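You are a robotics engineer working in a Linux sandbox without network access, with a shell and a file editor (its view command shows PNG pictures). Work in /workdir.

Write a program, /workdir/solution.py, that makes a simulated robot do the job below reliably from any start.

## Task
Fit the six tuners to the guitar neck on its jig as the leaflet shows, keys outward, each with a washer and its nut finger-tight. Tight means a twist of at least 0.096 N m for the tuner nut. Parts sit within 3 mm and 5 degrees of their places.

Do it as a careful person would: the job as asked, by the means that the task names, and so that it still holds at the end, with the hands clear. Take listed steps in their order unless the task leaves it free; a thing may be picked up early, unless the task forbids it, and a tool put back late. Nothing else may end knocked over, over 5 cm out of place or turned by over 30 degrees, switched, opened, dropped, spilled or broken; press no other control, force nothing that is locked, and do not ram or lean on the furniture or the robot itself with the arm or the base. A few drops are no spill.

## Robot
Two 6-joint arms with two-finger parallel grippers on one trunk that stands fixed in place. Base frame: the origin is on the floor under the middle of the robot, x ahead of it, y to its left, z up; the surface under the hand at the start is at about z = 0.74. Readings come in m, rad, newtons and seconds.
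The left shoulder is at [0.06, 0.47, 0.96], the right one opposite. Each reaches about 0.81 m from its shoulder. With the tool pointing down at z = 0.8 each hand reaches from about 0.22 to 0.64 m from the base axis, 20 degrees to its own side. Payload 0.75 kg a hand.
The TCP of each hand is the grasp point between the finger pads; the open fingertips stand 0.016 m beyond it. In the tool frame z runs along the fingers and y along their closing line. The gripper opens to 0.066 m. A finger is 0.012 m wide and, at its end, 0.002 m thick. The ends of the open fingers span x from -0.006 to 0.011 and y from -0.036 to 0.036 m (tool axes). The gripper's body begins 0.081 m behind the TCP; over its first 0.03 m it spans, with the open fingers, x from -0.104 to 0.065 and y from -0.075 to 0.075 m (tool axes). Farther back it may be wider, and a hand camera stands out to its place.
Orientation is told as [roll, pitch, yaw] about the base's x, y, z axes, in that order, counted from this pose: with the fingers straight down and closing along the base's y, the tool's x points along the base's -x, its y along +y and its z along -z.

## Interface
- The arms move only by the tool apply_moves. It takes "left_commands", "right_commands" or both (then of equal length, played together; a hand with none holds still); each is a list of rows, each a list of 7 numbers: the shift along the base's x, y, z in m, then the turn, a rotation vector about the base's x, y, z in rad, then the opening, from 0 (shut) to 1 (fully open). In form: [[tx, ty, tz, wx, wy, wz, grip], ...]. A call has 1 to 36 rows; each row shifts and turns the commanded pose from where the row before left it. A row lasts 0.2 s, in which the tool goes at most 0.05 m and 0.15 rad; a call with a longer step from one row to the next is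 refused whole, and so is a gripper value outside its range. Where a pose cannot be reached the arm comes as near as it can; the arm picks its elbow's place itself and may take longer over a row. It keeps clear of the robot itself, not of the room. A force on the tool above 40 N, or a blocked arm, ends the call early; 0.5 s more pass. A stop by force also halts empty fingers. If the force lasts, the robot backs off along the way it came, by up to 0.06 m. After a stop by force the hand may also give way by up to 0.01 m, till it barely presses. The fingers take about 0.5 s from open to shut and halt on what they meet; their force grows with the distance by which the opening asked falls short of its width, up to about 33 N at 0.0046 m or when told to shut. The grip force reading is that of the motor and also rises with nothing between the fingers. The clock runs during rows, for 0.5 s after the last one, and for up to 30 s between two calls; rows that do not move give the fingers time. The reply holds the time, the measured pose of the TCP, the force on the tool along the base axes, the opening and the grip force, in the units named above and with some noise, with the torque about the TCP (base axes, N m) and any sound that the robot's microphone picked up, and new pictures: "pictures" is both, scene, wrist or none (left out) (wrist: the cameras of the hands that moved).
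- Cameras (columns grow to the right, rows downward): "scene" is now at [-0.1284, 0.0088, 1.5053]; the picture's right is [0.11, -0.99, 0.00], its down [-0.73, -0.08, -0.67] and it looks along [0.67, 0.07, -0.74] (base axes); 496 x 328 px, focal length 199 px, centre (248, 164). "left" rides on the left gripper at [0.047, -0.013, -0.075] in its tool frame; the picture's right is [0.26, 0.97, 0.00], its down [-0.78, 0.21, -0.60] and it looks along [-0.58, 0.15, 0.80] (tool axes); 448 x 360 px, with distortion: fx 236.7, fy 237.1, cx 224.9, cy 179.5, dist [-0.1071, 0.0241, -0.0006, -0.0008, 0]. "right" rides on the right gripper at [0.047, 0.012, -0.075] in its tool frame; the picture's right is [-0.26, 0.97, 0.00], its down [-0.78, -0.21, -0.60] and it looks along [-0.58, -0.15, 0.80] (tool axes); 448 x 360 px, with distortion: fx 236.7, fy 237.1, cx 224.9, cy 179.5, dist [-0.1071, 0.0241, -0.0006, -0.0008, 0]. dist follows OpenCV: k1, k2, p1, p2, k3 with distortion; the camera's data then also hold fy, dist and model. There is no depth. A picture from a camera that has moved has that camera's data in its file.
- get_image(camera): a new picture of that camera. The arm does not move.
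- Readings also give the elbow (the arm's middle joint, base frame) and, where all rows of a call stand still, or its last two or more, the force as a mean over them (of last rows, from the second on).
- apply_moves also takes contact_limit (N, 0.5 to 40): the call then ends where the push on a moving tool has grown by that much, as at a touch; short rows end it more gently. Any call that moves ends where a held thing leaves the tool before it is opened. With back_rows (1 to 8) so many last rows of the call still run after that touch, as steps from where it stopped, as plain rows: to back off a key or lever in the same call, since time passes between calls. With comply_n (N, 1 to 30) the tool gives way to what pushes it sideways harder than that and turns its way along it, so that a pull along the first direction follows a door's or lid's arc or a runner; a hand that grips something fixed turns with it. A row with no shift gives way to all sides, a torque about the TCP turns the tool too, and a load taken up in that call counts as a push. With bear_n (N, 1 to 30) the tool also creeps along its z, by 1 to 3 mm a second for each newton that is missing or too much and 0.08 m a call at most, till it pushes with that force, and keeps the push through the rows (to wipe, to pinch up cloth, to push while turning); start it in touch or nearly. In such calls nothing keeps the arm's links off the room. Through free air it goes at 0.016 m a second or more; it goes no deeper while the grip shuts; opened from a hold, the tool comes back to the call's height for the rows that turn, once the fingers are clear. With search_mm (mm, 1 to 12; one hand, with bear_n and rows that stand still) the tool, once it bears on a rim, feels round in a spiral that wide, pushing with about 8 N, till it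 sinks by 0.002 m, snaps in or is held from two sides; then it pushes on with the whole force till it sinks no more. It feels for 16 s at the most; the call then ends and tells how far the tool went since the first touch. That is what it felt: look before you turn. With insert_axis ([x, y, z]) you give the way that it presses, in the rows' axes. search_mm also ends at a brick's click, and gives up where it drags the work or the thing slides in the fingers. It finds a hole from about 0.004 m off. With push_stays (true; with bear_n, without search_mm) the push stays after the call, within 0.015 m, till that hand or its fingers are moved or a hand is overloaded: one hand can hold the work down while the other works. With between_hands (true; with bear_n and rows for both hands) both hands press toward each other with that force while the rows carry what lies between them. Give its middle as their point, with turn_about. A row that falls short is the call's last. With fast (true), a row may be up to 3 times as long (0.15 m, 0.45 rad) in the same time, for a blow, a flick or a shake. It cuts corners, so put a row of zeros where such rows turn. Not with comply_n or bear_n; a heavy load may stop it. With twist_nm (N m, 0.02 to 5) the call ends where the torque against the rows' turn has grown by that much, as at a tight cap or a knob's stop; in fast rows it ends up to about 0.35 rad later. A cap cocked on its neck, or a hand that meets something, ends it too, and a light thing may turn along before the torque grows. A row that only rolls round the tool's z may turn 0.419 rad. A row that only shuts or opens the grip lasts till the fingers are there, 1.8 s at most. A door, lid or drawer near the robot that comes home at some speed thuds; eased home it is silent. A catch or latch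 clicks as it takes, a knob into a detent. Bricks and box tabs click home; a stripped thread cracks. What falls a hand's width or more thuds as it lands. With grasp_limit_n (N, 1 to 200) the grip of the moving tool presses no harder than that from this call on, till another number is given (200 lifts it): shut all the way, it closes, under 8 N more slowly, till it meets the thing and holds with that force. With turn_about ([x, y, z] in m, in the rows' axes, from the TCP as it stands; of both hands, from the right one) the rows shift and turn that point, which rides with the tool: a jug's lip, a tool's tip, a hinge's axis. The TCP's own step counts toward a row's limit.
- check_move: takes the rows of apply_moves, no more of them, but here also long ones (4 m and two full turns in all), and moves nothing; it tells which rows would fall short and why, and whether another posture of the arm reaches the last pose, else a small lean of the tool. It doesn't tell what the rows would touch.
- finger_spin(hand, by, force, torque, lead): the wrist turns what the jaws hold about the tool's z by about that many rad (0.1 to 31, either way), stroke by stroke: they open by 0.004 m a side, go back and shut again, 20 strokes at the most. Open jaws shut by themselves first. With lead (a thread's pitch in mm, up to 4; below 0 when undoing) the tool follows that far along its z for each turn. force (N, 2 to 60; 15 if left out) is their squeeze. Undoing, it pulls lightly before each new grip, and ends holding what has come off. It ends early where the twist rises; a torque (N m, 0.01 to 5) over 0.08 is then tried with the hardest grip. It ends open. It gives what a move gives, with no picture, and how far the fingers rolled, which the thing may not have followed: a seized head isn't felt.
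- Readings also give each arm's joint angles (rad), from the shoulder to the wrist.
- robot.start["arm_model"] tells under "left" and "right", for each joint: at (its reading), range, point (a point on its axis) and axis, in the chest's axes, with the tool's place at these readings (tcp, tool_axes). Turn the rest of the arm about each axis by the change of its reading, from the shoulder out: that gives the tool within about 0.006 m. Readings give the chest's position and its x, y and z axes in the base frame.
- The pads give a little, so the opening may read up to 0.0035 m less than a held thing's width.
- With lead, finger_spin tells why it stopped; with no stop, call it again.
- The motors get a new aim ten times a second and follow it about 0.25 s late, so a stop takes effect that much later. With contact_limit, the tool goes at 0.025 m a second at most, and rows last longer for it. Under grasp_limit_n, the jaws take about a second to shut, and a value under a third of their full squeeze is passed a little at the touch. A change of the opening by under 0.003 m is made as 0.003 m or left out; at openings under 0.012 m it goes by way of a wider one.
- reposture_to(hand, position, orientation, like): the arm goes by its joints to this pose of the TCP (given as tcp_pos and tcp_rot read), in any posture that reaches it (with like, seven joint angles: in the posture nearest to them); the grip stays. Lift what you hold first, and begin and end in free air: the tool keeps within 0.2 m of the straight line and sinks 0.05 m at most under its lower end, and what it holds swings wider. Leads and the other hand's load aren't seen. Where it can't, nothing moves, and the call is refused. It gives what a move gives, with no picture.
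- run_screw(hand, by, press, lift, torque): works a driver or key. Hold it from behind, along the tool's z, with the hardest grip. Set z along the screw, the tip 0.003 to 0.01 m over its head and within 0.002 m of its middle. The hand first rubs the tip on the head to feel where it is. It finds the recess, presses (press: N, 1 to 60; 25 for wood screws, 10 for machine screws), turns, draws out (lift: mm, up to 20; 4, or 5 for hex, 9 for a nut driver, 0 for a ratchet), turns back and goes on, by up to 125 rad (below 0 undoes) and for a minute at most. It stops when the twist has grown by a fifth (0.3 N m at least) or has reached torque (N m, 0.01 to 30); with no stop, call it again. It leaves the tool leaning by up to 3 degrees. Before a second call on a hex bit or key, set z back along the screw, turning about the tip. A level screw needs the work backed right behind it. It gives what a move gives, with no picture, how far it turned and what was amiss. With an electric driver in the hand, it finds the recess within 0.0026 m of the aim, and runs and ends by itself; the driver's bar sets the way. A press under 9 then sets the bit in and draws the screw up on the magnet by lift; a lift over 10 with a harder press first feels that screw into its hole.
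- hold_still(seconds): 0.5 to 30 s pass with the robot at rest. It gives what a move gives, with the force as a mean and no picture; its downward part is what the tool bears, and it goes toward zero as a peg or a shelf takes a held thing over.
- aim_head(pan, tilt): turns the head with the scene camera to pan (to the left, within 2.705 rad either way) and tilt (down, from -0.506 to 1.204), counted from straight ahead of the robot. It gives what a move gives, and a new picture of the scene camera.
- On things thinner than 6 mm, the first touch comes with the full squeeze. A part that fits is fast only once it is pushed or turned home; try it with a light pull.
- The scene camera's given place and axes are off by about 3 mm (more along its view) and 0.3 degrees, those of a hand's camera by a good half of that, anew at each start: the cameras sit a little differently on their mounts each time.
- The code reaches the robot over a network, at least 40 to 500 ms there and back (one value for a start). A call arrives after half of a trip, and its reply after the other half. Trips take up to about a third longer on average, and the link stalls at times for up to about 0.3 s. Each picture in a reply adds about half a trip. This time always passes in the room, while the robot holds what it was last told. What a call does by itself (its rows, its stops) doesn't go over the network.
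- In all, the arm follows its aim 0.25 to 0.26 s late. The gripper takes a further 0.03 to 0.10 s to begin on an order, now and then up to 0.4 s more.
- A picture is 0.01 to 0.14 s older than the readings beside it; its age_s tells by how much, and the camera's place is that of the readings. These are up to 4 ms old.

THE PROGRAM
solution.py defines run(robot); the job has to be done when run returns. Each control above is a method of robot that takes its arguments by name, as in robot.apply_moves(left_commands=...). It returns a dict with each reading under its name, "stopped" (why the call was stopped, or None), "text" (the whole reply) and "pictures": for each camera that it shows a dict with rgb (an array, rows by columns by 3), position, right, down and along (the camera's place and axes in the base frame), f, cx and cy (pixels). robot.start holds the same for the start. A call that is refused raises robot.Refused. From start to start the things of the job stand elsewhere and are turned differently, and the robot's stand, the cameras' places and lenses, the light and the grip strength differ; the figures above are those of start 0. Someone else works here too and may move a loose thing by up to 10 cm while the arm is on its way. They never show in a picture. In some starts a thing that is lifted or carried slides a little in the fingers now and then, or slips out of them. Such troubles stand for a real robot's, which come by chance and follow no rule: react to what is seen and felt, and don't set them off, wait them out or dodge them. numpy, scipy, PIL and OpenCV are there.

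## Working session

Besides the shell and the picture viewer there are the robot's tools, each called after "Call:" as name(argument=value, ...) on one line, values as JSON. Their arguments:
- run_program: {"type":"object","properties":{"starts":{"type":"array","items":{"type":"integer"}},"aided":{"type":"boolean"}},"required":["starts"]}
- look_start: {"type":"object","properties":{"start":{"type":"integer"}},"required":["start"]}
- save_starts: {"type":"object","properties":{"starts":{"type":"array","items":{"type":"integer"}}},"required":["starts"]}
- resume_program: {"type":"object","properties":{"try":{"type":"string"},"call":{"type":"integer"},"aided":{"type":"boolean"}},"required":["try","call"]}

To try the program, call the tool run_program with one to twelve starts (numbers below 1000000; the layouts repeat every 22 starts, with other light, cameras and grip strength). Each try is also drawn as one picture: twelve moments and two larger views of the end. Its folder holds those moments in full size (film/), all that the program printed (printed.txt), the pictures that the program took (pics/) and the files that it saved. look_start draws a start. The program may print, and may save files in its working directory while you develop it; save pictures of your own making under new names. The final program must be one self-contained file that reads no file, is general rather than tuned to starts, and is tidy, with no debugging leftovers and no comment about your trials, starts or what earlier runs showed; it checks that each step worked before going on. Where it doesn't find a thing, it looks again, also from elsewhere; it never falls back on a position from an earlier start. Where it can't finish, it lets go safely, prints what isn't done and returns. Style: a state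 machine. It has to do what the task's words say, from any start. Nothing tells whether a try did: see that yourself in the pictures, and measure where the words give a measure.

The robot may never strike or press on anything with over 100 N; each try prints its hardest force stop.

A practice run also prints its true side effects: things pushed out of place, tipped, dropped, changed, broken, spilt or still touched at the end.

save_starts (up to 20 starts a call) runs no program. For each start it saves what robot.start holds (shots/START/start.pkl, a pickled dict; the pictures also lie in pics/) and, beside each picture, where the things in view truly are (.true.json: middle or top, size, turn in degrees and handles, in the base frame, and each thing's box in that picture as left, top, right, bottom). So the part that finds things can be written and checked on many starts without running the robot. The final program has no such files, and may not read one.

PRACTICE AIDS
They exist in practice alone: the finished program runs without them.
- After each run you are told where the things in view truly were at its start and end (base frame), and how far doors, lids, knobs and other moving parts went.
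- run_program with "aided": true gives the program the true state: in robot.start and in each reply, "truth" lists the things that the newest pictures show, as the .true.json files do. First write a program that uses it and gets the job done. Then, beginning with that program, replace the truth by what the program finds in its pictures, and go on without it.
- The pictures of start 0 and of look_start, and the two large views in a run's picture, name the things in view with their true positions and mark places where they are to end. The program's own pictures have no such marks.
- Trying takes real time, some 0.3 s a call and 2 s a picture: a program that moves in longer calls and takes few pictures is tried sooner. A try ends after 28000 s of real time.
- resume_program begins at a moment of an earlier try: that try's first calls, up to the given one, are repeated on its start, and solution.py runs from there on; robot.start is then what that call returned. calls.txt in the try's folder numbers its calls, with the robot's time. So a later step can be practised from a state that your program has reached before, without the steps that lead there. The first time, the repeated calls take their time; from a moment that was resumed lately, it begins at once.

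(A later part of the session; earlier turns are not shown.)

```bash
cd /workdir/dev; cat src/74_rings.py src/76_nuts.py
```

```text
    # ------------------------------------------------------------ washers and nuts from the board to the posts

    def picking_costs(self, ring):
        """By hand, lean and azimuth. An arm wavers most along its length, so the jaws should close across that."""
        grips = ring.grips.reshape(-1, 4, 4)
        costs = self.efforts(ring.pose, grips, ring.kind.opening, 0.001)
        costs += [0.8 * np.abs((ring.pose @ grips)[:, :3, 1] @ unit(ring.pose[:3, 3] - hand.shoulder)) for hand in self.hands]
        return costs.reshape(2, len(RING_LEANS), -1) + (np.where(RING_LEANS < 0, 4.8, 2.4) * RING_LEANS ** 2)[:, None]

    def placing_costs(self, index):
        """By hand, lean and yaw."""
        grips = np.array([tips_at(np.zeros(3), yaw, lean) for lean in RING_LEANS for yaw in POST_YAWS])
        place_at = flat(place(self.room.seat(index), UP * LOWEST_TIPS))
        return self.efforts(place_at, grips, self.kind.opening - 0.004).reshape(2, len(RING_LEANS), -1)

    def choose_ring(self):
        """Share the washers, or later the nuts, out among the posts, and take the easiest pair.

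        Hand and lean have to suit both places; the ring may turn about its axis on the way.
        """
        room = self.room
        self.kind = WASHER if len(room.washers) < 6 else NUT
        seats = [k for k in range(6) if k not in (room.washers if self.kind is WASHER else room.nuts)]
        rings = [ring for ring in room.rings if ring.kind is self.kind]
        if len(rings) < len(seats):
            return self.search_ring
        if any(ring.peg is not None for ring in rings):
            self.sight_board()
        picks, drops = [self.picking_costs(ring) for ring in rings], [self.placing_costs(k) for k in seats]
        totals = np.array([[pick.min(2) + drop.min(2) for drop in drops] for pick in picks])
        costs = np.minimum(totals.min((2, 3)), RELAY_COST)
        i, j = min(zip(*linear_sum_assignment(costs)), key=lambda pair: costs[pair] + 3 * rings[pair[0]].misses)
        self.ring, self.seat, self.spot = rings[i], seats[j], None
        if costs[i, j] == RELAY_COST:
            return self.plan_relay(picks[i], drops[j])
        return self.adopt_ring(picks[i], drops[j])

    def adopt_ring(self, pick, drop):
        totals = pick.min(2) + drop.min(2)
        if not np.isfinite(totals.min()):
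            raise Trouble(f"no hand can bring a {self.kind.name} to its post")
        hand, lean = np.unravel_index(totals.argmin(), totals.shape)
        self.hand, self.lean, self.yaw = self.hands[hand], RING_LEANS[lean], POST_YAWS[drop[hand, lean].argmin()]
        self.grip = self.ring.grips[lean, pick[hand, lean].argmin() % self.ring.grips.shape[1]]
        trace("plan", self.kind.name, self.seat, self.hand.name, self.ring.pose[:2, 3] * 1e3, "lean", round(self.lean / DEG), "yaws", round(heading(self.ring.pose @ self.grip) / DEG), round(self.yaw / DEG), "cost %.2f" % totals.min(), "peg" if self.ring.peg is not None else "flat", "" if self.spot is None else self.spot[:2, 3] * 1e3)
        return self.pick_ring

    def plan_relay(self, pick, drop):
        """Find a place on the table where a ring can be gripped anew, or by the other hand."""
        grips = np.array([tips_at(np.zeros(3), yaw, lean) for lean in RING_LEANS for yaw in POST_YAWS])

        def costs_at(spot, opening=None):
            costs = self.efforts(raised(spot, HOVER), grips, opening).reshape(drop.shape) + 4 * RING_LEANS[:, None] ** 2
            return (pick.min(2) + costs.min(2)).min() + (drop.min(2) + costs.min(2)).min(), spot, costs

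        rough = sorted((costs_at(flat([*p, TABLE])) for p in self.free_places(self.ring.pose, 0.04)), key=lambda plan: plan[0])
        _, self.spot, costs = min((costs_at(plan[1], self.kind.opening) for plan in rough[:8]), key=lambda plan: plan[0])
        return self.adopt_ring(pick, costs)

    def pick_ring(self):
        kind, ring, hand = self.kind, self.ring, self.take(self.hand)
        hand.grip = kind.opening / FULL_OPENING
        hand.travel(raised(ring.pose @ self.grip, 0.018))
        pose = ring.locate(hand.look())
        if pose is None:
            return self.put_ring_off
        goal = pose @ self.grip
        hand.settle(raised(goal, 0.014), PAD, across=1.5 * MM, height=4 * MM, angle=1.5 * DEG, tries=4)
        n = self.robot.n
        if ring.peg is None:
            hand.set_opening(kind.width + 0.007)
            hand.kneel(goal, HOVER)
        else:
            hand.straddle(goal, kind.width)
        hand.set_opening(kind.shut, grasp_limit_n=kind.squeeze)
        trace("  shut", self.robot.n - n, hand.error(goal, PAD) @ rot_z(heading(hand.pose)) * 1e3, "op %.1f" % (hand.opening * 1e3), truth_near(self.robot, kind, pose))
        if not kind.pinch + 0.0004 < hand.opening < kind.width + 0.0005:
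            self.let_go(hand, kind.opening, 0.02)
            return self.put_ring_off
        self.room.rings.remove(ring)
        self.hold("ring", pose, kind.pinch)
        self.held[1, 3] = 0
        hand.settle(raised(hand.pose, 0.009), PAD, across=1.2 * MM, height=3 * MM, angle=np.pi, tries=5)
        trace("  lifted", (hand.pose @ self.held - pose)[:3, 3] * 1e3, "op %.1f" % (hand.opening * 1e3), truth_near(self.robot, kind, pose), [t['centre'][2] for t in truths(self.robot, 'peg board')])
        return self.place_ring if self.spot is None else self.set_ring_down

    def put_ring_off(self):
        """Leave a ring on a peg for later; after three misses, or off its peg, it has to be found anew."""
        self.ring.misses += 1
        if self.ring.peg is not None and self.ring.misses < 3:
            return self.choose_ring
        self.room.rings.remove(self.ring)
        self.last_held = self.ring.pose[:2, 3]
        return self.search_ring

    def ring_at(self, point):
        """The tool pose that puts the middle of the held ring's underside at the point."""
        return tool_at(point + UP * self.kind.thickness, attitude(self.yaw, self.lean), self.held[:3, 3])

    def withdraw_ring(self):
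        """Find a place on the table for a ring that has to be gripped afresh."""
        hand, drop = self.hand, self.placing_costs(self.seat)
        hand.go(raised(hand.pose, 0.02), 0.005)
        pick = np.full(drop.shape, np.inf)
        pick[self.hands.index(hand), RING_LEANS == self.lean] = 0
        self.plan_relay(pick, drop)
        return self.set_ring_down

    def set_ring_down(self):
        hand, goal = self.hand, self.ring_at(self.spot[:3, 3])
        self.carry(raised(goal, 0.018), CLEAR_LEVEL)
        hand.touch_down(goal, PAD, 0.002)
        hand.ease()
        self.check_grip()
        self.room.rings.append(Ring(self.kind, pose=level(hand.pose @ self.held, TABLE + self.kind.thickness)))
        self.let_go(hand, self.kind.opening)
        return self.choose_ring

    def see_posts(self, view, seat):
        """The foot of a post where this picture has it."""
        fit = Fit(view, posts_outline, self.room.plate, spread(1, 0.4, 0.1, 0.3), (4, 3, 2, 1.5, 1.5))
        trace("  posts", fit.count, round(fit.share, 2), (place(fit.pose, SEATS[seat]) - place(self.room.plate, SEATS[seat])) * 1e3)
        return place(fit.pose, SEATS[seat] - UP * POCKET_DEPTH)

    def see_held_ring(self):
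        """See how the ring lies in the fingers, and where the post is."""
        kind, hand = self.kind, self.hand
        view, guess = hand.look(), hand.pose @ self.held
        fit = kind.locate_held(view, guess)
        trace("in hand", fit.count, round(fit.share, 2), place(inverse(hand.pose), fit.pose[:3, 3]) * 1e3 - self.held[:3, 3] * 1e3, rotvec(fit.pose[:3, :3] @ guess[:3, :3].T) / DEG, truth_near(self.robot, kind, guess))
        if fit.share > 0.5:
            self.held = inverse(hand.pose) @ fit.pose
        view.hide(place(hand.pose @ self.held, kind.body), 1)
        self.foot = self.see_posts(view, self.seat)

    def place_ring(self):
        """Line the ring up over its post, by pictures that show both, and let it down onto the bush."""
        kind, hand = self.kind, self.hand
        self.foot = self.room.seat(self.seat)[:3, 3]
        self.carry(self.ring_at(self.foot + UP * (POST_TOP + 0.012)), CLEAR_LEVEL)
        hand.settle(self.ring_at(self.foot + UP * (POST_TOP + 0.008)), self.held[:3, 3], 3 * MM, 2.5 * MM, 1.5 * DEG)
        self.see_held_ring()
        hand.settle(self.ring_at(self.foot + UP * (POST_TOP + 0.003)), self.held[:3, 3], 0.6 * MM, 1.2 * MM, np.pi, 25)
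        self.see_held_ring()
        hand.settle(self.ring_at(self.foot + UP * (POST_TOP + 0.003)), self.held[:3, 3], 0.8 * MM, 1.5 * MM, np.pi)
        self.lower(self.ring_at(self.foot + UP * POST_TOP), -1.5 * MM, 5, 1.8 * MM)
        goal = self.ring_at(self.foot + UP * (BUSH_TOP + 0.003))
        hand.settle(goal, self.held[:3, 3], (0.35 if kind is NUT else 0.6) * MM, 1.2 * MM, np.pi, 25)
        trace("  settled", hand.error(goal, self.held[:3, 3]) * 1e3)
        self.check_grip()
        if kind is WASHER:
            self.let_go(hand, kind.opening - 0.004, 0.006)
            return self.press_washer
        height = self.lower(self.ring_at(self.foot + UP * (LOOSE_NUT_TOP - NUT_THICKNESS)), 0.5 * MM, 5, 1.2 * MM)
        trace("  down to %.1f" % (height * 1e3), "op %.1f" % (hand.opening * 1e3))
        self.let_go(hand, kind.opening - 0.004, 0.02)
        self.room.nuts.append(self.seat)
        self.phase, self.nut_top = self.yaw, LOOSE_NUT_TOP
        return self.plan_strokes

    def press_washer(self):
        """A washer may jam askew on the bush, so the fingertips press it down on either side of that."""
        hand, goal = self.hand, tips_on(self.foot + UP * WASHER_TOP, self.yaw, self.lean)
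        trace("before", truth_near(self.robot, WASHER, flat(self.foot)))
        for opening, across in ((WASHER.opening - 0.004, 1.2), (0.0125, 0.6)):
            hand.set_opening(opening)
            hand.settle(raised(goal, 0.010), PAD, across * MM, 1.5 * MM, np.pi)
        self.pressed = hand.touch_down(goal, PAD, 0.001) < 0.002
        hand.lead(UP * 0.02, PAD, UP)
        hand.set_opening(0.045)
        return self.check_washer

    def check_washer(self):
        view = self.hand.look()
        self.foot = self.see_posts(view, self.seat)
        trace("after", self.pressed, truth_near(self.robot, WASHER, flat(self.foot)))
        if not has_washer(view, self.foot):
            return self.search_ring
        if not self.pressed:
            return self.press_washer
        self.room.washers.append(self.seat)
        return self.next_step

    def search_ring(self):
        """Look for a ring that fell: first on its post, then where it was last held, then all over the table."""
        room, kind = self.room, self.kind
        view = self.look_at(place(room.seat(self.seat), UP * WASHER_TOP), 0.15)
        self.foot = self.see_posts(view, self.seat)
        if kind is WASHER and self.seat not in room.washers and has_washer(view, self.foot):
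            self.adopt_ring(*[self.placing_costs(self.seat)] * 2)
            self.take(self.hand).travel(tips_on(self.foot + UP * (POST_TOP + 0.01), self.yaw, self.lean))
            return self.press_washer
        if kind is NUT and self.seat not in room.nuts and has_nut(view, self.foot, find_nut(view, self.foot, 0)):
            room.nuts.append(self.seat)
            self.phase, self.nut_top = 0, LOOSE_NUT_TOP
            return self.plan_strokes
        for spot in self.search_spots(self.last_held, room.plate[:2, 3], room.board[:2, 3]):
            if self.note_ring(self.look_at(spot, 0.19)):
                return self.choose_ring
        self.trouble = f"a {kind.name} is lost"
        return self.look_again

    def note_ring(self, view):
        """Add a ring that lies flat somewhere in the picture to the list; tells whether there was one."""
        room, kind = self.room, self.kind
        for z in (TABLE, BOARD_TOP, room.neck[2, 3]):
            for T in spot_rings(view, kind, flat(view.at_height([view.centre], z + kind.thickness)[0]), 0.15):
                if abs(room.ground(T) - z) > 0.003:
                    continue
                if kind is NUT:
                    guesses = [S @ flat((0, 0, 0), yaw * DEG) for S in around(T, 1.6 * MM) for yaw in (0, 20, 40)]
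                    fit = best_fit(view, nut_outline, guesses, spread(2, 0.5, 1, 8))
                    trace("loose nut", round(fit.share, 2), T[:3, 3] * 1e3)
                    if fit.share < 0.7:
                        continue
                    T = level(fit.pose, T[2, 3])
                trace("found", kind.name, T[:3, 3] * 1e3)
                room.rings.append(Ring(kind, pose=T))
                return True
        return False

    # ------------------------------------------------------------ turning a nut down

    def stroke_plans(self, seat, opening, gap):
        """(cost, hand, lean, lowest yaw, span) for each way of swinging the open jaws round the nut."""
        shape, obstacles = Shape(opening), self.room.obstacles(apart_from=seat)
        yaws = np.arange(0, 360, 5) * DEG
        plans = []
        for lean in STROKE_LEANS:
            poses = np.array([tips_at(place(seat, UP * LOWEST_TIPS), yaw, lean) for yaw in yaws])
            free = np.array([shape.clearance(T, obstacles) > gap for T in poses])
            for hand in self.hands:
                margins = np.where(free, np.minimum(hand.margin(poses), hand.margin(raised(poses, 0.025))), -1)
                for flats in range(1, 6):
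                    worst = np.min([np.roll(margins, -k) for k in range(12 * flats + 3)], axis=0)
                    if worst.max() > 0.01:
                        cost = 1 / flats + lean ** 2 + 0.05 / (0.03 + worst.max())
                        plans.append((cost, hand, lean, yaws[worst.argmax()], flats * FLAT + 10 * DEG))
        return plans

    def plan_strokes(self):
        """Choose the hand and lean that give long strokes well within the arm's range."""
        seat = self.room.seat(self.seat)
        for self.stroke_opening, gap in STROKE_OPENINGS_AND_GAPS:
            plans = self.stroke_plans(seat, self.stroke_opening, gap)
            if plans:
                break
        else:
            raise Trouble("no hand can turn a nut")
        cost, self.hand, self.lean, self.yaw, self.span = min(plans, key=lambda plan: plan[0])
        trace("strokes", self.hand.name, "lean", self.lean / DEG, "from", self.yaw / DEG, "span", self.span / DEG, "cost %.2f" % cost, self.stroke_opening)
        self.foot, self.resisted = seat[:3, 3], 0
        hand = self.take(self.hand)
        hand.grip = 0.045 / FULL_OPENING
        hand.travel(self.stroke_pose(self.stroke_start(), 0.016))
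        return self.check_nut

    def stroke_start(self):
        """The first yaw of the range at which the pads meet two flats."""
        return self.yaw + self.span - (self.yaw + self.span - self.phase) % FLAT

    def stroke_level(self):
        return max(self.nut_top - 0.0046, LOWEST_TIPS)

    def stroke_pose(self, yaw, lift=0.0):
        return tips_at(self.foot + UP * (self.stroke_level() + lift), yaw, self.lean)

    def arc(self, start, end, lifts, step=7.6 * DEG):
        count = int(abs(end - start) / step) + 1
        return [self.stroke_pose(start + (end - start) * k, np.interp(k, np.linspace(0, 1, len(lifts)), lifts))
                for k in np.arange(1, count + 1) / count]

    def check_nut(self):
        """See how far down its thread the nut is, and where its flats are."""
        room, hand = self.room, self.hand
        view = hand.look()
        self.foot = self.see_posts(view, self.seat)
        fit = find_nut(view, self.foot, self.phase + FLAT / 2)
        trace("nut", fit.count, round(fit.share, 2), (fit.pose[:3, 3] - self.foot) * 1e3, round(wrap(yaw_of(fit.pose) - self.phase - FLAT / 2, FLAT) / DEG), "expected %.1f" % (self.nut_top * 1e3), [(t['centre'], t['tilt']) for t in truths(self.robot, 'tuner nut') if norm(t['centre'][:2] - self.foot[:2]) < 0.02])
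        if not has_nut(view, self.foot, fit):
            room.nuts.remove(self.seat)
            self.last_held = self.foot[:2]
            return self.search_ring
        top, phase = fit.pose[2, 3] - self.foot[2], yaw_of(fit.pose) - FLAT / 2
        if self.nut_top < TIGHT_NUT_TOP - MM and top < TIGHT_NUT_TOP - 0.3 * MM:
            print("Not done: a nut has gone down too far, so its washer is missing.")
        self.nut_top = min(top, LOOSE_NUT_TOP) if top > self.nut_top + 3.2 * MM else max(self.nut_top, TIGHT_NUT_TOP)
        is_down = self.nut_top < TIGHT_NUT_TOP + 0.7 * MM
        if self.resisted > (2 if is_down else 6) and abs(wrap(phase - self.seen_phase, FLAT)) < 12 * DEG:
            room.tight.append(self.seat)
            return self.next_step
        self.phase = self.seen_phase = phase
        hand.grip = self.stroke_opening / FULL_OPENING
        hand.follow(self.arc(self.hand_yaw(), self.stroke_start(), [0.016, 0.006]))
        return self.grip_nut

    def hand_yaw(self):
        middle = self.yaw + self.span / 2
        return middle + wrap(heading(self.hand.pose) - middle)

    def grip_nut(self):
        """Shut on two flats. Fingertips that are too low would squeeze the washer out, and moving
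        the jaws shakes the arm, so the height is checked once they have been narrowed.
        """
        hand, goal = self.hand, self.stroke_pose(self.stroke_start())
        n = self.robot.n
        for k in range(10):
            hand.settle(goal, PAD, across=1.3 * MM, height=0.6 * MM if self.nut_top < 0.036 else 1.2 * MM, angle=4 * DEG)
            hand.set_opening((0.02, 0.0235)[k % 2])
            error = hand.error(goal, PAD)
            if LOWEST_TIPS - 0.0006 < self.stroke_level() - error[2] < max(self.nut_top, TIGHT_NUT_TOP) - 0.0026 and norm(error[:2]) < 0.003:
                break
        else:
            return self.leave_nut
        self.anchor = hand.pose
        hand.set_opening(0, grasp_limit_n=8)
        trace("top %.2f" % (self.nut_top * 1e3), "yaw %.0f" % (self.hand_yaw() / DEG), k, self.robot.n - n, hand.error(goal, PAD) * 1e3, "op %.1f" % (hand.opening * 1e3), "h %.2f %.2f" % ((self.stroke_level() - error[2] - WASHER_TOP) * 1e3, (self.stroke_level() - hand.error(goal, PAD)[2] - WASHER_TOP) * 1e3))
        return self.turn_nut if abs(hand.opening - NUT_WIDTH) < 0.001 else self.leave_nut

    def turn_nut(self):
        """One clockwise stroke, bit by bit where the thread nears its end.

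        Once the nut has resisted, short, slow and harder strokes follow. It must resist one of them
        with the full twist, or else prise the jaws apart in two.
        """
        hand, start, trial = self.hand, self.stroke_start(), self.resisted > 0
        end = max(self.yaw, start - 28 * DEG) if trial else self.yaw
        press = -np.interp(self.nut_top, [0.036, 0.039], [0, 0.002])
        path = [self.anchor] + self.arc(start, end, [press, press, press, 0], (2.5 if trial else 7.6) * DEG)
        free_turns = (self.nut_top - TIGHT_NUT_TOP) / THREAD_PITCH - 0.6
        count = 6 if trial else max(int(free_turns * 360 / 7.6), 4)
        twisted = prised = slipped = False
        while len(path) > 1 and not (twisted or prised or slipped):
            try:
                twisted = hand.follow(path[1:count + 1], since=path[0], twist_nm=TIGHT_TWIST if trial else SNUG_TWIST,
                                      grasp_limit_n=FULL_GRIP if trial else STROKE_GRIP)["stopped"]
            except Lost:
                prised = True
            path, count = path[min(count, len(path) - 1):], 6 if trial else 4
            prised = prised or hand.opening > PRISED_OPENING or apart(hand.pose, path[0]) > 0.006
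            slipped = hand.opening < NUT_WIDTH - 0.002
        self.phase = self.hand_yaw()
        self.nut_top -= (start - self.phase) / (2 * np.pi) * THREAD_PITCH
        trace("     turned %.0f" % ((start - self.phase) / DEG), hand.error(path[0], PAD) * 1e3, "op %.1f" % (hand.opening * 1e3), hand.reply[hand.name + "_moment"][2], [(t['centre'][2], t['yaw']) for t in truths(self.robot, 'tuner nut') if norm(t['centre'][:2] - self.foot[:2]) < 0.02], "RESISTED" if twisted or prised else "", "trial" if trial else "", "TW" if twisted else "", "SLIP" if slipped else "")
        self.resisted = self.resisted + (2 if trial and twisted else 1) if (twisted or prised) and not slipped else 0
        if self.resisted or slipped or self.nut_top < TIGHT_NUT_TOP - 1.5 * THREAD_PITCH:
            return self.leave_nut
        hand.set_opening(self.stroke_opening)
        hand.follow(self.arc(self.phase, self.stroke_start(), [0.002, 0.002, 0.0005]), since=path[0])
        return self.grip_nut

    def leave_nut(self):
        hand = self.hand
        hand.set_opening(self.stroke_opening)
        hand.go(self.stroke_pose(self.hand_yaw(), 0.016), 0.008)
        hand.set_opening(0.045)
        return self.check_nut
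```

```bash
cd /workdir/dev; cat src/10_hand.py src/70_job.py src/80_recover.py src/90_run.py
```

```text
# ---------------------------------------------------------------- arms

UPPER_ARM, FOREARM, WRIST_TO_TCP = 0.30594, 0.300, 0.1997
CREEP = 0.07
STIFFNESS = np.array([43, 265, 227, 10.4, 37.1, 10.4])
STAND_FRONT, STAND_TOP = 0.167, 0.824
LEAFLET_SIZE, LEAFLET_SLOPE = (0.21, 0.265), 0.45
CLEAR_LEVEL = TABLE + 0.075


class Hand:
    """One arm: its kinematics, its calibration and moves that allow for joint friction.

    `joints` are the angles as the motors read them; poses are true ones, with the calibration
    applied. `slack` is how far each joint's aim is ahead of the joint.
    """

    def __init__(self, robot, name):
        self.robot, self.name = robot, name
        start = robot.start
        self.shoulder = np.add(start["arm_model"][name]["point"][1], start["chest position"])
        self.offsets, self.shift, self.tip = np.zeros(6), np.zeros(3), np.zeros(3)
        self.slack = np.zeros(6)
        self.grip = 1.0
        self.leaflet = None
        self.note(start)
        self.given_mount = inverse(self.forward(self.joints)) @ camera_pose(start["pictures"][name])
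        self.mount = self.given_mount

    def forward(self, q):
        upper = rot_z(q[0]) @ rot_y(q[1])
        fore = upper @ rot_y(q[2])
        R = fore @ rot_z(q[3]) @ rot_y(q[4]) @ rot_z(q[5])
        return frame(R, self.shoulder + UPPER_ARM * upper[:, 2] + FOREARM * fore[:, 2] + WRIST_TO_TCP * R[:, 2])

    def backward(self, T):
        """The joint angles for a pose, or for each of a stack of poses."""
        x, y, z = np.moveaxis(T[..., :3, 3] - WRIST_TO_TCP * T[..., :3, 2] - self.shoulder, -1, 0)
        elbow = np.arccos(np.clip((x * x + y * y + z * z - UPPER_ARM ** 2 - FOREARM ** 2) / (2 * UPPER_ARM * FOREARM), -1, 1))
        waist = np.arctan2(y, x)
        lift = np.arctan2(np.hypot(x, y), z) - np.arctan2(FOREARM * np.sin(elbow), UPPER_ARM + FOREARM * np.cos(elbow))
        fore = Rotation.from_euler("ZY", np.stack([waist, lift + elbow], -1).reshape(-1, 2)).inv().as_matrix()
        M = fore.reshape(T[..., :3, :3].shape) @ T[..., :3, :3]
        return np.stack([waist, lift, elbow, np.arctan2(M[..., 1, 2], M[..., 0, 2]), np.arccos(np.clip(M[..., 2, 2], -1, 1)),
                         np.arctan2(M[..., 2, 1], -M[..., 2, 0])], -1)

    def jacobian(self, q):
        upper = rot_z(q[0]) @ rot_y(q[1])
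        fore = upper @ rot_y(q[2])
        T = self.forward(q)
        elbow = self.shoulder + UPPER_ARM * upper[:, 2]
        wrist = elbow + FOREARM * fore[:, 2]
        axes = np.array([UP, upper[:, 1], upper[:, 1], fore[:, 2], (fore @ rot_z(q[3]))[:, 1], T[:3, 2]])
        arms = T[:3, 3] - np.array([self.shoulder, self.shoulder, elbow, wrist, wrist, wrist])
        return np.vstack([np.cross(axes, arms).T, axes.T])

    def pose_at(self, q):
        return moved(self.forward(q + self.offsets), self.shift) @ flat(self.tip)

    def joints_for(self, T):
        return self.backward(moved(T @ flat(-self.tip), -self.shift)) - self.offsets

    @property
    def pose(self):
        return self.pose_at(self.joints)

    def margin(self, T):
        """How far (roughly in rad) a pose, or each of a stack, lies inside the arm's range."""
        waist, lift, elbow, twist, bend, roll = np.moveaxis(self.joints_for(T), -1, 0)
        span = UPPER_ARM * np.sin(lift) + FOREARM * np.sin(lift + elbow)
        return np.min([elbow - 0.42, (1.4 - lift) * 2, (span - 0.2) * 8, 2.95 - np.abs(roll), 1.9 - np.abs(twist),
                       bend - 0.24, 2.05 - bend, 1.0 - waist * np.sign(self.shoulder[1])], axis=0)

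    def friction(self, q):
        return np.array([6.3, 6.0 + 9.5 * np.sin(max(q[1], 0)), 8.3, 2.2, 2.2, 5.2]) * 0.001

    def aim_for(self, q, slack):
        """The commanded pose that holds the joints at q against gravity."""
        span = UPPER_ARM * np.sin(q[1]) + FOREARM * np.sin(q[1] + q[2])
        return self.forward(q + slack + [0, -0.045 * span, 0, 0, 0, 0])

    def note(self, reply):
        R = Rotation.from_euler("xyz", reply[self.name + "_tcp_rot"]).as_matrix() @ rot_y(np.pi)
        self.joints = self.backward(frame(R, reply[self.name + "_tcp_pos"]))
        self.opening = reply[self.name + "_opening"]
        self.reply = reply
        return reply

    def send(self, rows, **options):
        rows = np.array(rows, float)
        rows[:, :6] = np.diff(np.round(np.cumsum(rows[:, :6], 0), 4), axis=0, prepend=0)
        for first in range(0, len(rows), 36):
            chunk = rows[first:first + 36].tolist()
            reply = self.note(self.robot.apply_moves(**{self.name + "_commands": chunk}, **options))
            if reply["stopped"]:
                self.slack = np.zeros(6)
                if "left the tool" in reply["stopped"]:
                    raise Lost("a part slipped out of the fingers")
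                if "torque grew" not in reply["stopped"]:
                    raise Trouble("the hand met something")
                break
        return reply

    def rows_through(self, poses, pace=1.0, since=None):
        """Rows that take the tool through the poses, with each joint's friction taken up ahead.

        While something holds the tool back, the rows must go on from the pose last asked for, `since`.
        """
        q, rows = self.joints if since is None else self.joints_for(since), []
        aim = self.aim_for(q, self.slack)
        for T in poses:
            target = self.joints_for(T)
            limit = self.friction(target) * 0.9
            self.slack = np.clip(self.slack + 6 * (target - q), -limit, limit)
            new = self.aim_for(target, self.slack)
            shift, turn = new[:3, 3] - aim[:3, 3], rotvec(new[:3, :3] @ aim[:3, :3].T)
            parts = int(max(norm(shift) / (0.045 * pace), norm(turn) / (0.145 * pace))) + 1
            rows += [[*shift / parts, *turn / parts, self.grip]] * parts
            q, aim = target, new
        return rows

    def follow(self, poses, pace=1.0, since=None, **options):
        return self.send(self.rows_through(poses, pace, since), **options)

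    def go(self, goal, step=0.02, **options):
        """Go to the goal in a straight line."""
        return self.follow(between(self.pose, goal, step) or [goal], **options)

    def allows(self, T):
        """Whether the robot would let the tool go from here to the pose."""
        aim, new = self.aim_for(self.joints, self.slack), self.aim_for(self.joints_for(T), 0)
        row = [*(new - aim)[:3, 3], *rotvec(new[:3, :3] @ aim[:3, :3].T), self.grip]
        return "short" not in self.robot.check_move(**{self.name + "_commands": [np.round(row, 4).tolist()]})["text"]

    def swing(self, start, goal):
        """Poses from start to goal: the wrist goes straight and the hand's joints turn evenly."""
        a, b = self.joints_for(start), self.joints_for(goal)
        wrists = [T[:3, 3] - WRIST_TO_TCP * T[:3, 2] for T in (start, goal)]
        count = int(max(norm(goal[:3, 3] - start[:3, 3]) / 0.035, (norm((b - a)[3:]) + abs(b[0] - a[0])) / 0.125)) + 1
        poses = []
        for k in np.arange(1, count + 1) / count:
            T = self.pose_at(a + (b - a) * k)
            T[:3, 3] = wrists[0] + (wrists[1] - wrists[0]) * k + WRIST_TO_TCP * T[:3, 2]
            T[2, 3] = start[2, 3] + (goal[2, 3] - start[2, 3]) * k
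            poses.append(T)
        return poses

    def keep_off(self, T, height):
        """The pose lifted over the height and over the robot's stand, and drawn back from the leaflet."""
        T = raised(T, max(height - OPEN_HAND.lowest(T), 0))
        if self.leaflet is not None:
            x, y, z = place(inverse(self.leaflet) @ T, OPEN_HAND.corners).T
            depth = (x - LEAFLET_SLOPE * z + 0.02)[(np.abs(y) < LEAFLET_SIZE[0] + 0.03) & (z < LEAFLET_SIZE[1] + 0.03)]
            T = moved(T, -self.leaflet[:3, 0] * depth.max(initial=0))
        x, _, z = place(T, OPEN_HAND.corners).T
        return raised(T, (STAND_TOP + 0.02 - z[x < STAND_FRONT + 0.02]).max(initial=0))

    def travel(self, goal, height=CLEAR_LEVEL, **options):
        """Rise until the gripper is over the height, cross over and come down on the goal."""
        here = self.pose
        top, over = self.keep_off(here, height), self.keep_off(goal, height)
        poses = between(here, top) + [self.keep_off(T, height) for T in self.swing(top, over)] + between(over, goal, 0.012)
        return self.follow(poses, **options)

    def point_jacobian(self, held):
        J = self.jacobian(self.joints)
        return J[:3] + np.cross(J[3:].T, self.pose[:3, :3] @ held).T

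    def give(self, held):
        """The matrix that turns a force on the tool-frame point into how far the soft joints let it yield."""
        J = self.point_jacobian(held)
        return J / STIFFNESS @ J.T

    def nudge(self, shift, held=(0, 0, 0), **options):
        """One small straight step, sized so that the tool-frame point `held` moves by `shift` in spite of friction."""
        q, to_point = self.joints, self.point_jacobian(held)
        to_joints, limit = np.linalg.inv(self.jacobian(q))[:, :3], self.friction(q) * 0.92

        def motion(step):
            lead = self.slack + to_joints @ step
            return lead - np.clip(lead, -limit, limit) * (1 - CREEP)

        step = np.array(shift, float)
        for _ in range(80):
            step += 0.6 * (shift - to_point @ motion(step))
        step = np.round(step * min(1, 0.03 / max(norm(step), 1e-9)), 4)
        lead, expected = self.slack + to_joints @ step, motion(step)
        reply = self.send([[*step, 0, 0, 0, self.grip]], **options)
        if not reply["stopped"]:
            self.slack = np.clip(lead - 0.65 * expected - 0.35 * (self.joints - q), -limit, limit)
        return reply

    def lead(self, shift, held, way):
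        """Aim so far beyond the tool-frame point, on top of what friction takes when it goes its way."""
        q, to_joints = self.joints, np.linalg.inv(self.jacobian(self.joints))[:, :3]
        friction = self.friction(q) * 0.92 * np.clip(to_joints @ way * 10, -1, 1)
        step = np.round(shift + self.point_jacobian(held) @ (friction - self.slack), 4)
        parts = int(norm(step) / 0.012) + 1
        self.send([[*step / parts, 0, 0, 0, self.grip]] * parts)
        self.slack = self.slack + to_joints @ step - (self.joints - q)

    def press(self, force, held, way):
        """Going its way, the tool-frame point is to push on what it meets with about this force."""
        self.lead(self.give(held) @ force, held, way)

    def touch_down(self, goal, held, beyond):
        """Sink over the goal until the tool-frame point will go no lower, or is so far beyond it; gives the height left."""
        stalls = 0
        for _ in range(25):
            error = self.error(goal, held)
            if stalls >= (2 if error[2] > -0.0025 else 4) or error[2] > beyond:
                break
            self.lead(np.r_[0.6 * error[:2], -0.003 - 0.002 * stalls], held, -UP)
            stalls = stalls + 1 if self.error(goal, held)[2] - error[2] < MM else 0
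        trace("    down", _, -self.error(goal, held) * 1e3, stalls)
        return -self.error(goal, held)[2]

    def ease(self):
        """Stop pushing."""
        self.lead(np.zeros(3), PAD, np.zeros(3))

    def error(self, goal, held):
        return place(goal, held) - place(self.pose, held)

    def settle(self, goal, held=(0, 0, 0), across=0.4 * MM, height=0.8 * MM, angle=0.7 * DEG, tries=14):
        """Bring the tool-frame point `held` to where the goal pose has it."""
        for _ in range(3):
            if angle_between(goal, self.pose) > angle:
                self.go(goal)
        for _ in range(tries):
            e = self.error(goal, held)
            if norm(e[:2]) < across and abs(e[2]) < height:
                return True
            if abs(e[2]) < height / 2:
                e[2] = 0
            self.nudge(e * 0.9, held)
        return False

    def kneel(self, goal, gap):
        """Rest the fingertips lightly on the surface that lies about so far under the goal, allowing for their skid."""
        aim = goal
        for _ in range(5):
            self.settle(aim, PAD, across=0.7 * MM, height=1.5 * MM, angle=np.pi, tries=8)
            self.touch_down(raised(aim, -gap), PAD, 0.005)
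            self.press(-UP * 0.4, PAD, -UP)
            error = self.error(raised(goal, -gap), PAD)
            if (np.abs(error @ rot_z(heading(goal))) < [1.5 * MM, 2.5 * MM, 2.5 * MM]).all():
                break
            aim = moved(goal, np.clip((aim - goal)[:3, 3] + 0.6 * error, -0.004, 0.004) * [1, 1, 0])

    def straddle(self, goal, width):
        """Settle with the jaws narrowed round a part. Moving them shakes the joints, so the place is checked after that."""
        for k in range(8):
            self.settle(goal, PAD, across=0.5 * MM, height=0.7 * MM, angle=1.5 * DEG if k == 0 else np.pi, tries=8)
            self.set_opening(width + (0.0045, 0.008)[k % 2])
            if (np.abs(self.error(goal, PAD) @ rot_z(heading(goal))) < [1.8 * MM, 0.6 * MM, 1.5 * MM]).all():
                break

    def set_opening(self, width, **options):
        self.grip = float(np.clip(width / FULL_OPENING, 0, 1))
        return self.send([[0, 0, 0, 0, 0, 0, self.grip]], **options)

    def look(self):
        """A picture from the hand camera, with the camera's calibrated pose."""
        picture = self.robot.get_image(camera=self.name)["pictures"][self.name]
        self.joints = self.backward(camera_pose(picture) @ inverse(self.given_mount))
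        return View(picture, self)


# ---------------------------------------------------------------- the job

SURVEY_SPOTS = [(0.3, -0.32), (0.5, -0.4), (0.65, -0.2), (0.28, -0.12), (0.61, -0.03), (0.42, 0.05), (0.58, 0.15), (0.68, -0.38),
                (0.68, -0.08), (0.24, -0.42), (0.22, -0.22), (0.22, -0.03), (0.42, -0.25), (0.42, -0.1), (0.55, -0.12),
                (0.42, -0.52), (0.6, -0.52), (0.42, 0.22), (0.55, 0.05), (0.3, 0.12)]

TUNER_LEANS, TUNER_AZIMUTHS, _ = np.vstack([lattice([0, 12, 22, 30, 38, 45, -12, -24, -36, -44], range(0, 360, 10), [0]),
                                            lattice([-51, -55, -59], range(0, 360, 3), [0])]).T
TUNER_GRIPS = np.array([tool_at(UP * (0.025 if lean > -40 else 0.029), attitude(azimuth * DEG, lean * DEG),
                                PINCH + UP * (0 if lean > -40 else 0.003)) for lean, azimuth in zip(TUNER_LEANS, TUNER_AZIMUTHS)])
CARRYING_COST = 0.6 * (TUNER_LEANS / 45) ** 2
SEATING_COST = (CARRYING_COST + np.where(TUNER_LEANS < -24, np.inf, 1.2 * (TUNER_LEANS / 45) ** 2)
                + np.interp(np.abs(wrap(TUNER_AZIMUTHS, 360)), [0, 40, 70, 100, 135, 160], [4, 2.5, 0.6, 0, 0, 0.4]))
REGRIP_COST = 2.0
TIP_IN, DRAG_FORCE, DRAG_WEIGHT, SWAY_FORCE = 5 * DEG, 1.3, 1.8, 0.8


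NECK_GRIPS = [tool_at([0, NECK_BALANCE, 0.003 + 0.024 * np.sin(tilt * DEG) * 0.4], rot_y(tilt * DEG) @ attitude(yaw * DEG, lean * DEG), [0, 0, 0.006])
              for tilt in (0, 8, 15, 22) for lean, yaw in ((0, -90), (0, 90), (-15, -90), (-30, -90))]
NECK_OPENING, NECK_LIFT = 0.06, 0.07

RELAY_COST = 12
POST_YAWS = np.arange(0, 360, 10) * DEG
STROKE_LEANS = np.array([0, -8, -15, -22, -28, -31, -34, -37, -40, -43, -47]) * DEG
STROKE_OPENINGS_AND_GAPS = [(0.03, 0.002), (0.025, 0.002), (0.023, 0.002), (0.023, 0.001), (0.023, -0.0005)]
STROKE_GRIP, SNUG_TWIST, TIGHT_TWIST = 23, 0.1, 0.14
PRISED_OPENING, LOWEST_TIPS = NUT_WIDTH - 0.00035, WASHER_TOP + 0.0027
FLAT = 60 * DEG

MOST_VISITS = {"find_things": 3, "search_tuners": 20, "pick_tuner": 50, "fetch_tuner": 14, "pick_neck": 8, "choose_ring": 40,
               "press_washer": 20, "check_nut": 70, "grip_nut": 400, "look_again": 2, "recover": 12}


class Job:
    """A state machine: each state is a method that does one step, checks it and returns the next state."""

    def __init__(self, robot):
        self.robot = robot
        self.left, self.right = self.hands = [Hand(robot, name) for name in ("left", "right")]
        self.room = Room()
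        self.hand = self.cargo = self.trouble = self.failed_state = None
        self.last_held, self.calibrated = np.array(SURVEY_SPOTS[0]), False
        self.failed_grips, self.failed_strays = [], []
        self.visits = Counter()

    def step(self, state):
        """Carry out one state and give the next."""
        name = state.__name__
        self.visits[name] += 1
        if self.visits[name] > MOST_VISITS.get(name, np.inf):
            self.trouble = f"{self.trouble or 'it did not work'}, and {name} was tried too often"
            return self.give_up
        try:
            return state()
        except (Trouble, self.robot.Refused) as trouble:
            trace("!! TROUBLE", type(trouble).__name__, trouble, self.robot.n)
            self.trouble, self.failed_state = trouble, name
            return None if state in (self.give_up, self.finish) else self.recover

    def next_step(self):
        room = self.room
        if not self.calibrated:
            return self.find_things
        if len(room.seated) < 6:
            return self.choose_tuner
        if not room.neck_on:
            return self.find_neck
        if len(room.tight) < len(room.nuts):
            return self.plan_strokes
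        if len(room.tight) < 6:
            return self.choose_ring
        return self.finish

    def finish(self):
        for hand in self.hands:
            self.park(hand)

    # ------------------------------------------------------------ looking

    def park(self, hand):
        spot = frame(attitude(0, 0), hand.shoulder + [0.24, 0.05 * np.sign(hand.shoulder[1]), 0])
        if norm(hand.pose[:3, 3] - spot[:3, 3]) > 0.03:
            hand.travel(spot, 0.87)

    def take(self, hand):
        """Have the table to this hand alone."""
        self.park(self.left if hand is self.right else self.right)
        return hand

    def overview(self, pan=0.0):
        for hand in self.hands:
            self.park(hand)
        return View(self.robot.aim_head(pan=pan, tilt=0.9)["pictures"]["scene"])

    def viewpoints(self, hand, target, distance, aside=0):
        """Free poses from which the hand's camera has the target in the middle or aside by some degrees, each with a cost."""
        ray = rot_y(aside * DEG) @ hand.mount[:3, 2]
        poses = np.array([tool_at(target, attitude(yaw * DEG, lean * DEG), hand.mount[:3, 3] + ray * distance)
                          for yaw in range(0, 360, 12) for lean in (37, 25, 12, 0, -12, -24)])
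        obstacles = self.room.obstacles()
        poses = poses[hand.margin(poses) > 0.1]
        poses = [T for T in poses if OPEN_HAND.clearance(T, obstacles) > 0.012]
        return [(np.arccos(-T[2, :3] @ ray) + 0.08 * abs(hand.joints_for(T)[5] - hand.joints[5]) + 0.01 * aside
                 + 0.3 * (hand is self.left), hand, T) for T in poses]

    def look_at(self, target, distance, hands=None, alone=True, asides=(0,)):
        """A hand picture of the target, from as nearly above as an arm can get."""
        for further in (1, 1.3, 1.7):
            choices = [choice for hand in hands or self.hands for aside in asides
                       for choice in self.viewpoints(hand, target, distance * further, aside)]
            if choices:
                _, hand, T = min(choices, key=lambda choice: choice[0])
                if alone:
                    self.take(hand)
                hand.grip = 1.0
                hand.travel(T)
                return hand.look()
        raise Trouble("no camera gets a view of the place")

    def relocate(self, guess, locate, distance, in_scene, hands=None):
        """A view and a fit of a thing, which may have been moved since it was last seen."""
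        for _ in range(4):
            view = self.look_at(guess[:3, 3], distance, hands)
            fit = locate(view, guess)
            trace("relocate", round(fit.share, 2), (fit.pose[:3, 3] - guess[:3, 3]) * 1e3, wrap(yaw_of(fit.pose) - yaw_of(guess)) / DEG)
            if fit.share > 0.5 and apart(fit.pose, guess) < 0.035:
                return view, fit.pose
            guess = fit.pose if fit.share > 0.5 else in_scene(self.overview(), guess)[0]
            guess = level(guess, guess[2, 3])
        raise Trouble("the neck or the peg board is no longer to be found")

    def sight_board(self):
        view, pose = self.relocate(self.room.board, locate_board, 0.2, spot_board)
        self.room.set_board(level(pose, BOARD_TOP))
        return view

    def sight_loose_neck(self):
        view, pose = self.relocate(self.room.neck, locate_loose_neck, 0.2, spot_neck, [self.right])
        if lies_on_table(pose):
            pose = self.room.neck_place = level(pose, TABLE + HEAD_THICKNESS)
        self.room.neck = pose
        return view

    # ------------------------------------------------------------ getting ready

    def find_things(self):
        room = self.room
        for pan in (0.0, 0.2, -0.2):
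            scene = self.overview(pan)
            room.plate, plate = PLATE_PATTERN.search(scene, is_red(scene) * 100.0, flat([0.48, 0, PLATE_TOP]),
                                                     np.array([0.2, 0.3]), (-5, 0, 5))
            room.leaflet, leaflet = find_leaflet(scene, room.plate)
            scene.hide(place(room.plate, JIG_POINTS))
            room.neck, neck = spot_neck(scene, flat([0.33, 0, TABLE + HEAD_THICKNESS]))
            room.board, board = spot_board(scene, flat([0.5, -0.2, BOARD_TOP]))
            trace("scores", plate, leaflet, neck, board)
            if min(plate, leaflet, neck, board) > 0.3:
                for hand in self.hands:
                    hand.leaflet = room.leaflet
                return self.calibrate_arms
        raise Trouble("the jig, the neck or the peg board was not found")

    def calibrate_arms(self):
        sightings = {}
        for hand in self.hands:
            self.take(hand)
            poses = []
            for distance in (0.187, 0.24, 0.3):
                if len(poses) < 20:
                    poses += [T for _, _, T in self.viewpoints(hand, self.room.plate[:3, 3], distance) if T[2, 3] > 0.81]
            chosen = [max(poses, key=lambda T: hand.joints_for(T)[5])]
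            while len(chosen) < 6:
                chosen.append(max(poses, key=lambda T: min(angle_between(T, S) + 3 * norm(T[:3, 2] - S[:3, 2]) for S in chosen)))
            views, sightings[hand] = [], []
            for T in sorted(chosen, key=lambda T: hand.joints_for(T)[5]):
                hand.travel(T)
                views.append(hand.look())
                fit = locate_plate(views[-1], self.room.plate)
                if fit.share > 0.5:
                    sightings[hand].append((hand.joints, inverse(views[-1].pose) @ fit.pose))
            hand.mount, share = fit_mount(hand, views)
            trace(hand.name, len(sightings[hand]), "fingers", share)
        self.room.plate, misfit = calibrate(sightings, self.room.plate)
        trace("plate", self.room.plate[:3, 3] * 1e3, yaw_of(self.room.plate) / DEG, misfit)
        return self.survey

    def note_tuners(self, view):
        """Add the loose tuners that the picture shows to the list, or put their poses right."""
        room = self.room
        for fit in find_tuners(view):
            T = level(fit.pose, TABLE)
            if norm(place(room.plate, JIG_POINTS)[:, :2] - T[:2, 3], 1).min() > 0.007:
                room.loose_tuners = [S for S in room.loose_tuners if apart(S, T) > 0.018] + [T]

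    def survey(self):
        room = self.room
        view = self.sight_board()
        room.set_board(brass_end_ahead(view, room.board))
        self.note_tuners(view)
        self.note_tuners(self.sight_loose_neck())
        self.calibrated = True
        trace("board", room.board[:3, 3] * 1e3, yaw_of(room.board) / DEG, "neck", room.neck[:3, 3] * 1e3, yaw_of(room.neck) / DEG)
        return self.search_tuners

    def search_spots(self, *first):
        """Places to look at; after a search that found nothing they are shifted."""
        shift = 0.04 * np.array([(0, 0), (1, -1), (-1, 1)][self.visits["look_again"] % 3])
        return [np.r_[shift + spot, TABLE] for spot in (*first, *SURVEY_SPOTS)]

    def look_again(self):
        self.failed_strays = []
        return self.next_step

    def search_tuners(self):
        """Find the tuners that stand on the table; when one has gone missing, also one that fell."""
        room = self.room
        missing = self.visits["search_tuners"] > 1
        for spot in self.search_spots(self.last_held, room.plate[:2, 3]) if missing else self.search_spots():
            if len(room.tuners()) >= 6:
                break
            view = self.look_at(spot, 0.22)
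            self.note_tuners(view)
            rough = self.stray_tuner(view) if missing else None
            if rough is not None:
                view = self.look_at(place(rough, [0.008, 0, 0.015]), 0.2)
                self.note_tuners(view)
                self.tuner = self.stray_tuner(view)
                if self.tuner is not None:
                    return self.fetch_tuner
        trace([(*(T[:2, 3] * 1e3).round(), round(yaw_of(T) / DEG)) for T in room.loose_tuners])
        if not room.loose_tuners:
            self.trouble = "a tuner is lost"
            return self.look_again
        return self.choose_tuner

    def stray_tuner(self, view):
        """The pose of a tuner in the picture that is neither in a pocket nor upright on the table; None without one."""
        room = self.room
        if len(room.tuners()) >= 6:
            return None
        for points in [place(T, solid) for T in room.tuners() + self.failed_strays for solid in TUNER_SOLIDS]:
            view.hide(points, 4)
        for points in place(room.board, BOARD_POINTS), place(room.neck, NECK_POINTS):
            view.hide(points, 4)
        return find_fallen_tuner(view, room.ground)
    # ------------------------------------------------------------ when a step fails

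    def set_cargo_down(self):
        return {"tuner": self.withdraw_tuner, "neck": self.set_neck_down, "ring": self.withdraw_ring}[self.cargo]

    def still_held(self):
        return self.cargo and not isinstance(self.trouble, Lost) and self.hand.opening > self.least_opening

    def free_hands(self):
        for hand in self.hands:
            if hand.pose[2, 3] < CLEAR_LEVEL + 0.02 or self.cargo:
                self.let_go(hand, max(hand.opening + 0.012, 0.03), 0.04)

    def recover(self):
        """Set down what is still held; or else get the hands clear and look for what fell."""
        cargo = self.cargo
        if self.still_held() and not self.failed_state.endswith("_down"):
            return self.set_cargo_down
        if cargo == "neck":
            self.room.neck, self.room.tuners_checked = level(self.hand.pose @ self.held, TABLE + HEAD_THICKNESS), False
        self.free_hands()
        return self.search_tuners if cargo == "tuner" else self.next_step

    def give_up(self):
        room = self.room
        print(f"Not finished: {self.trouble}. Still to be done: {6 - len(room.seated)} tuners into their pockets, "
              f"{'' if room.neck_on else 'the neck onto them, '}{6 - len(room.washers)} washers, {6 - len(room.tight)} nuts.")
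        state = self.set_cargo_down
        while self.still_held() and state != self.recover:
            state = self.step(state)
        self.free_hands()
        return self.finish


def run(robot):
    job = Job(robot)
    state = job.find_things
    while state:
        state = job.step(state)
```

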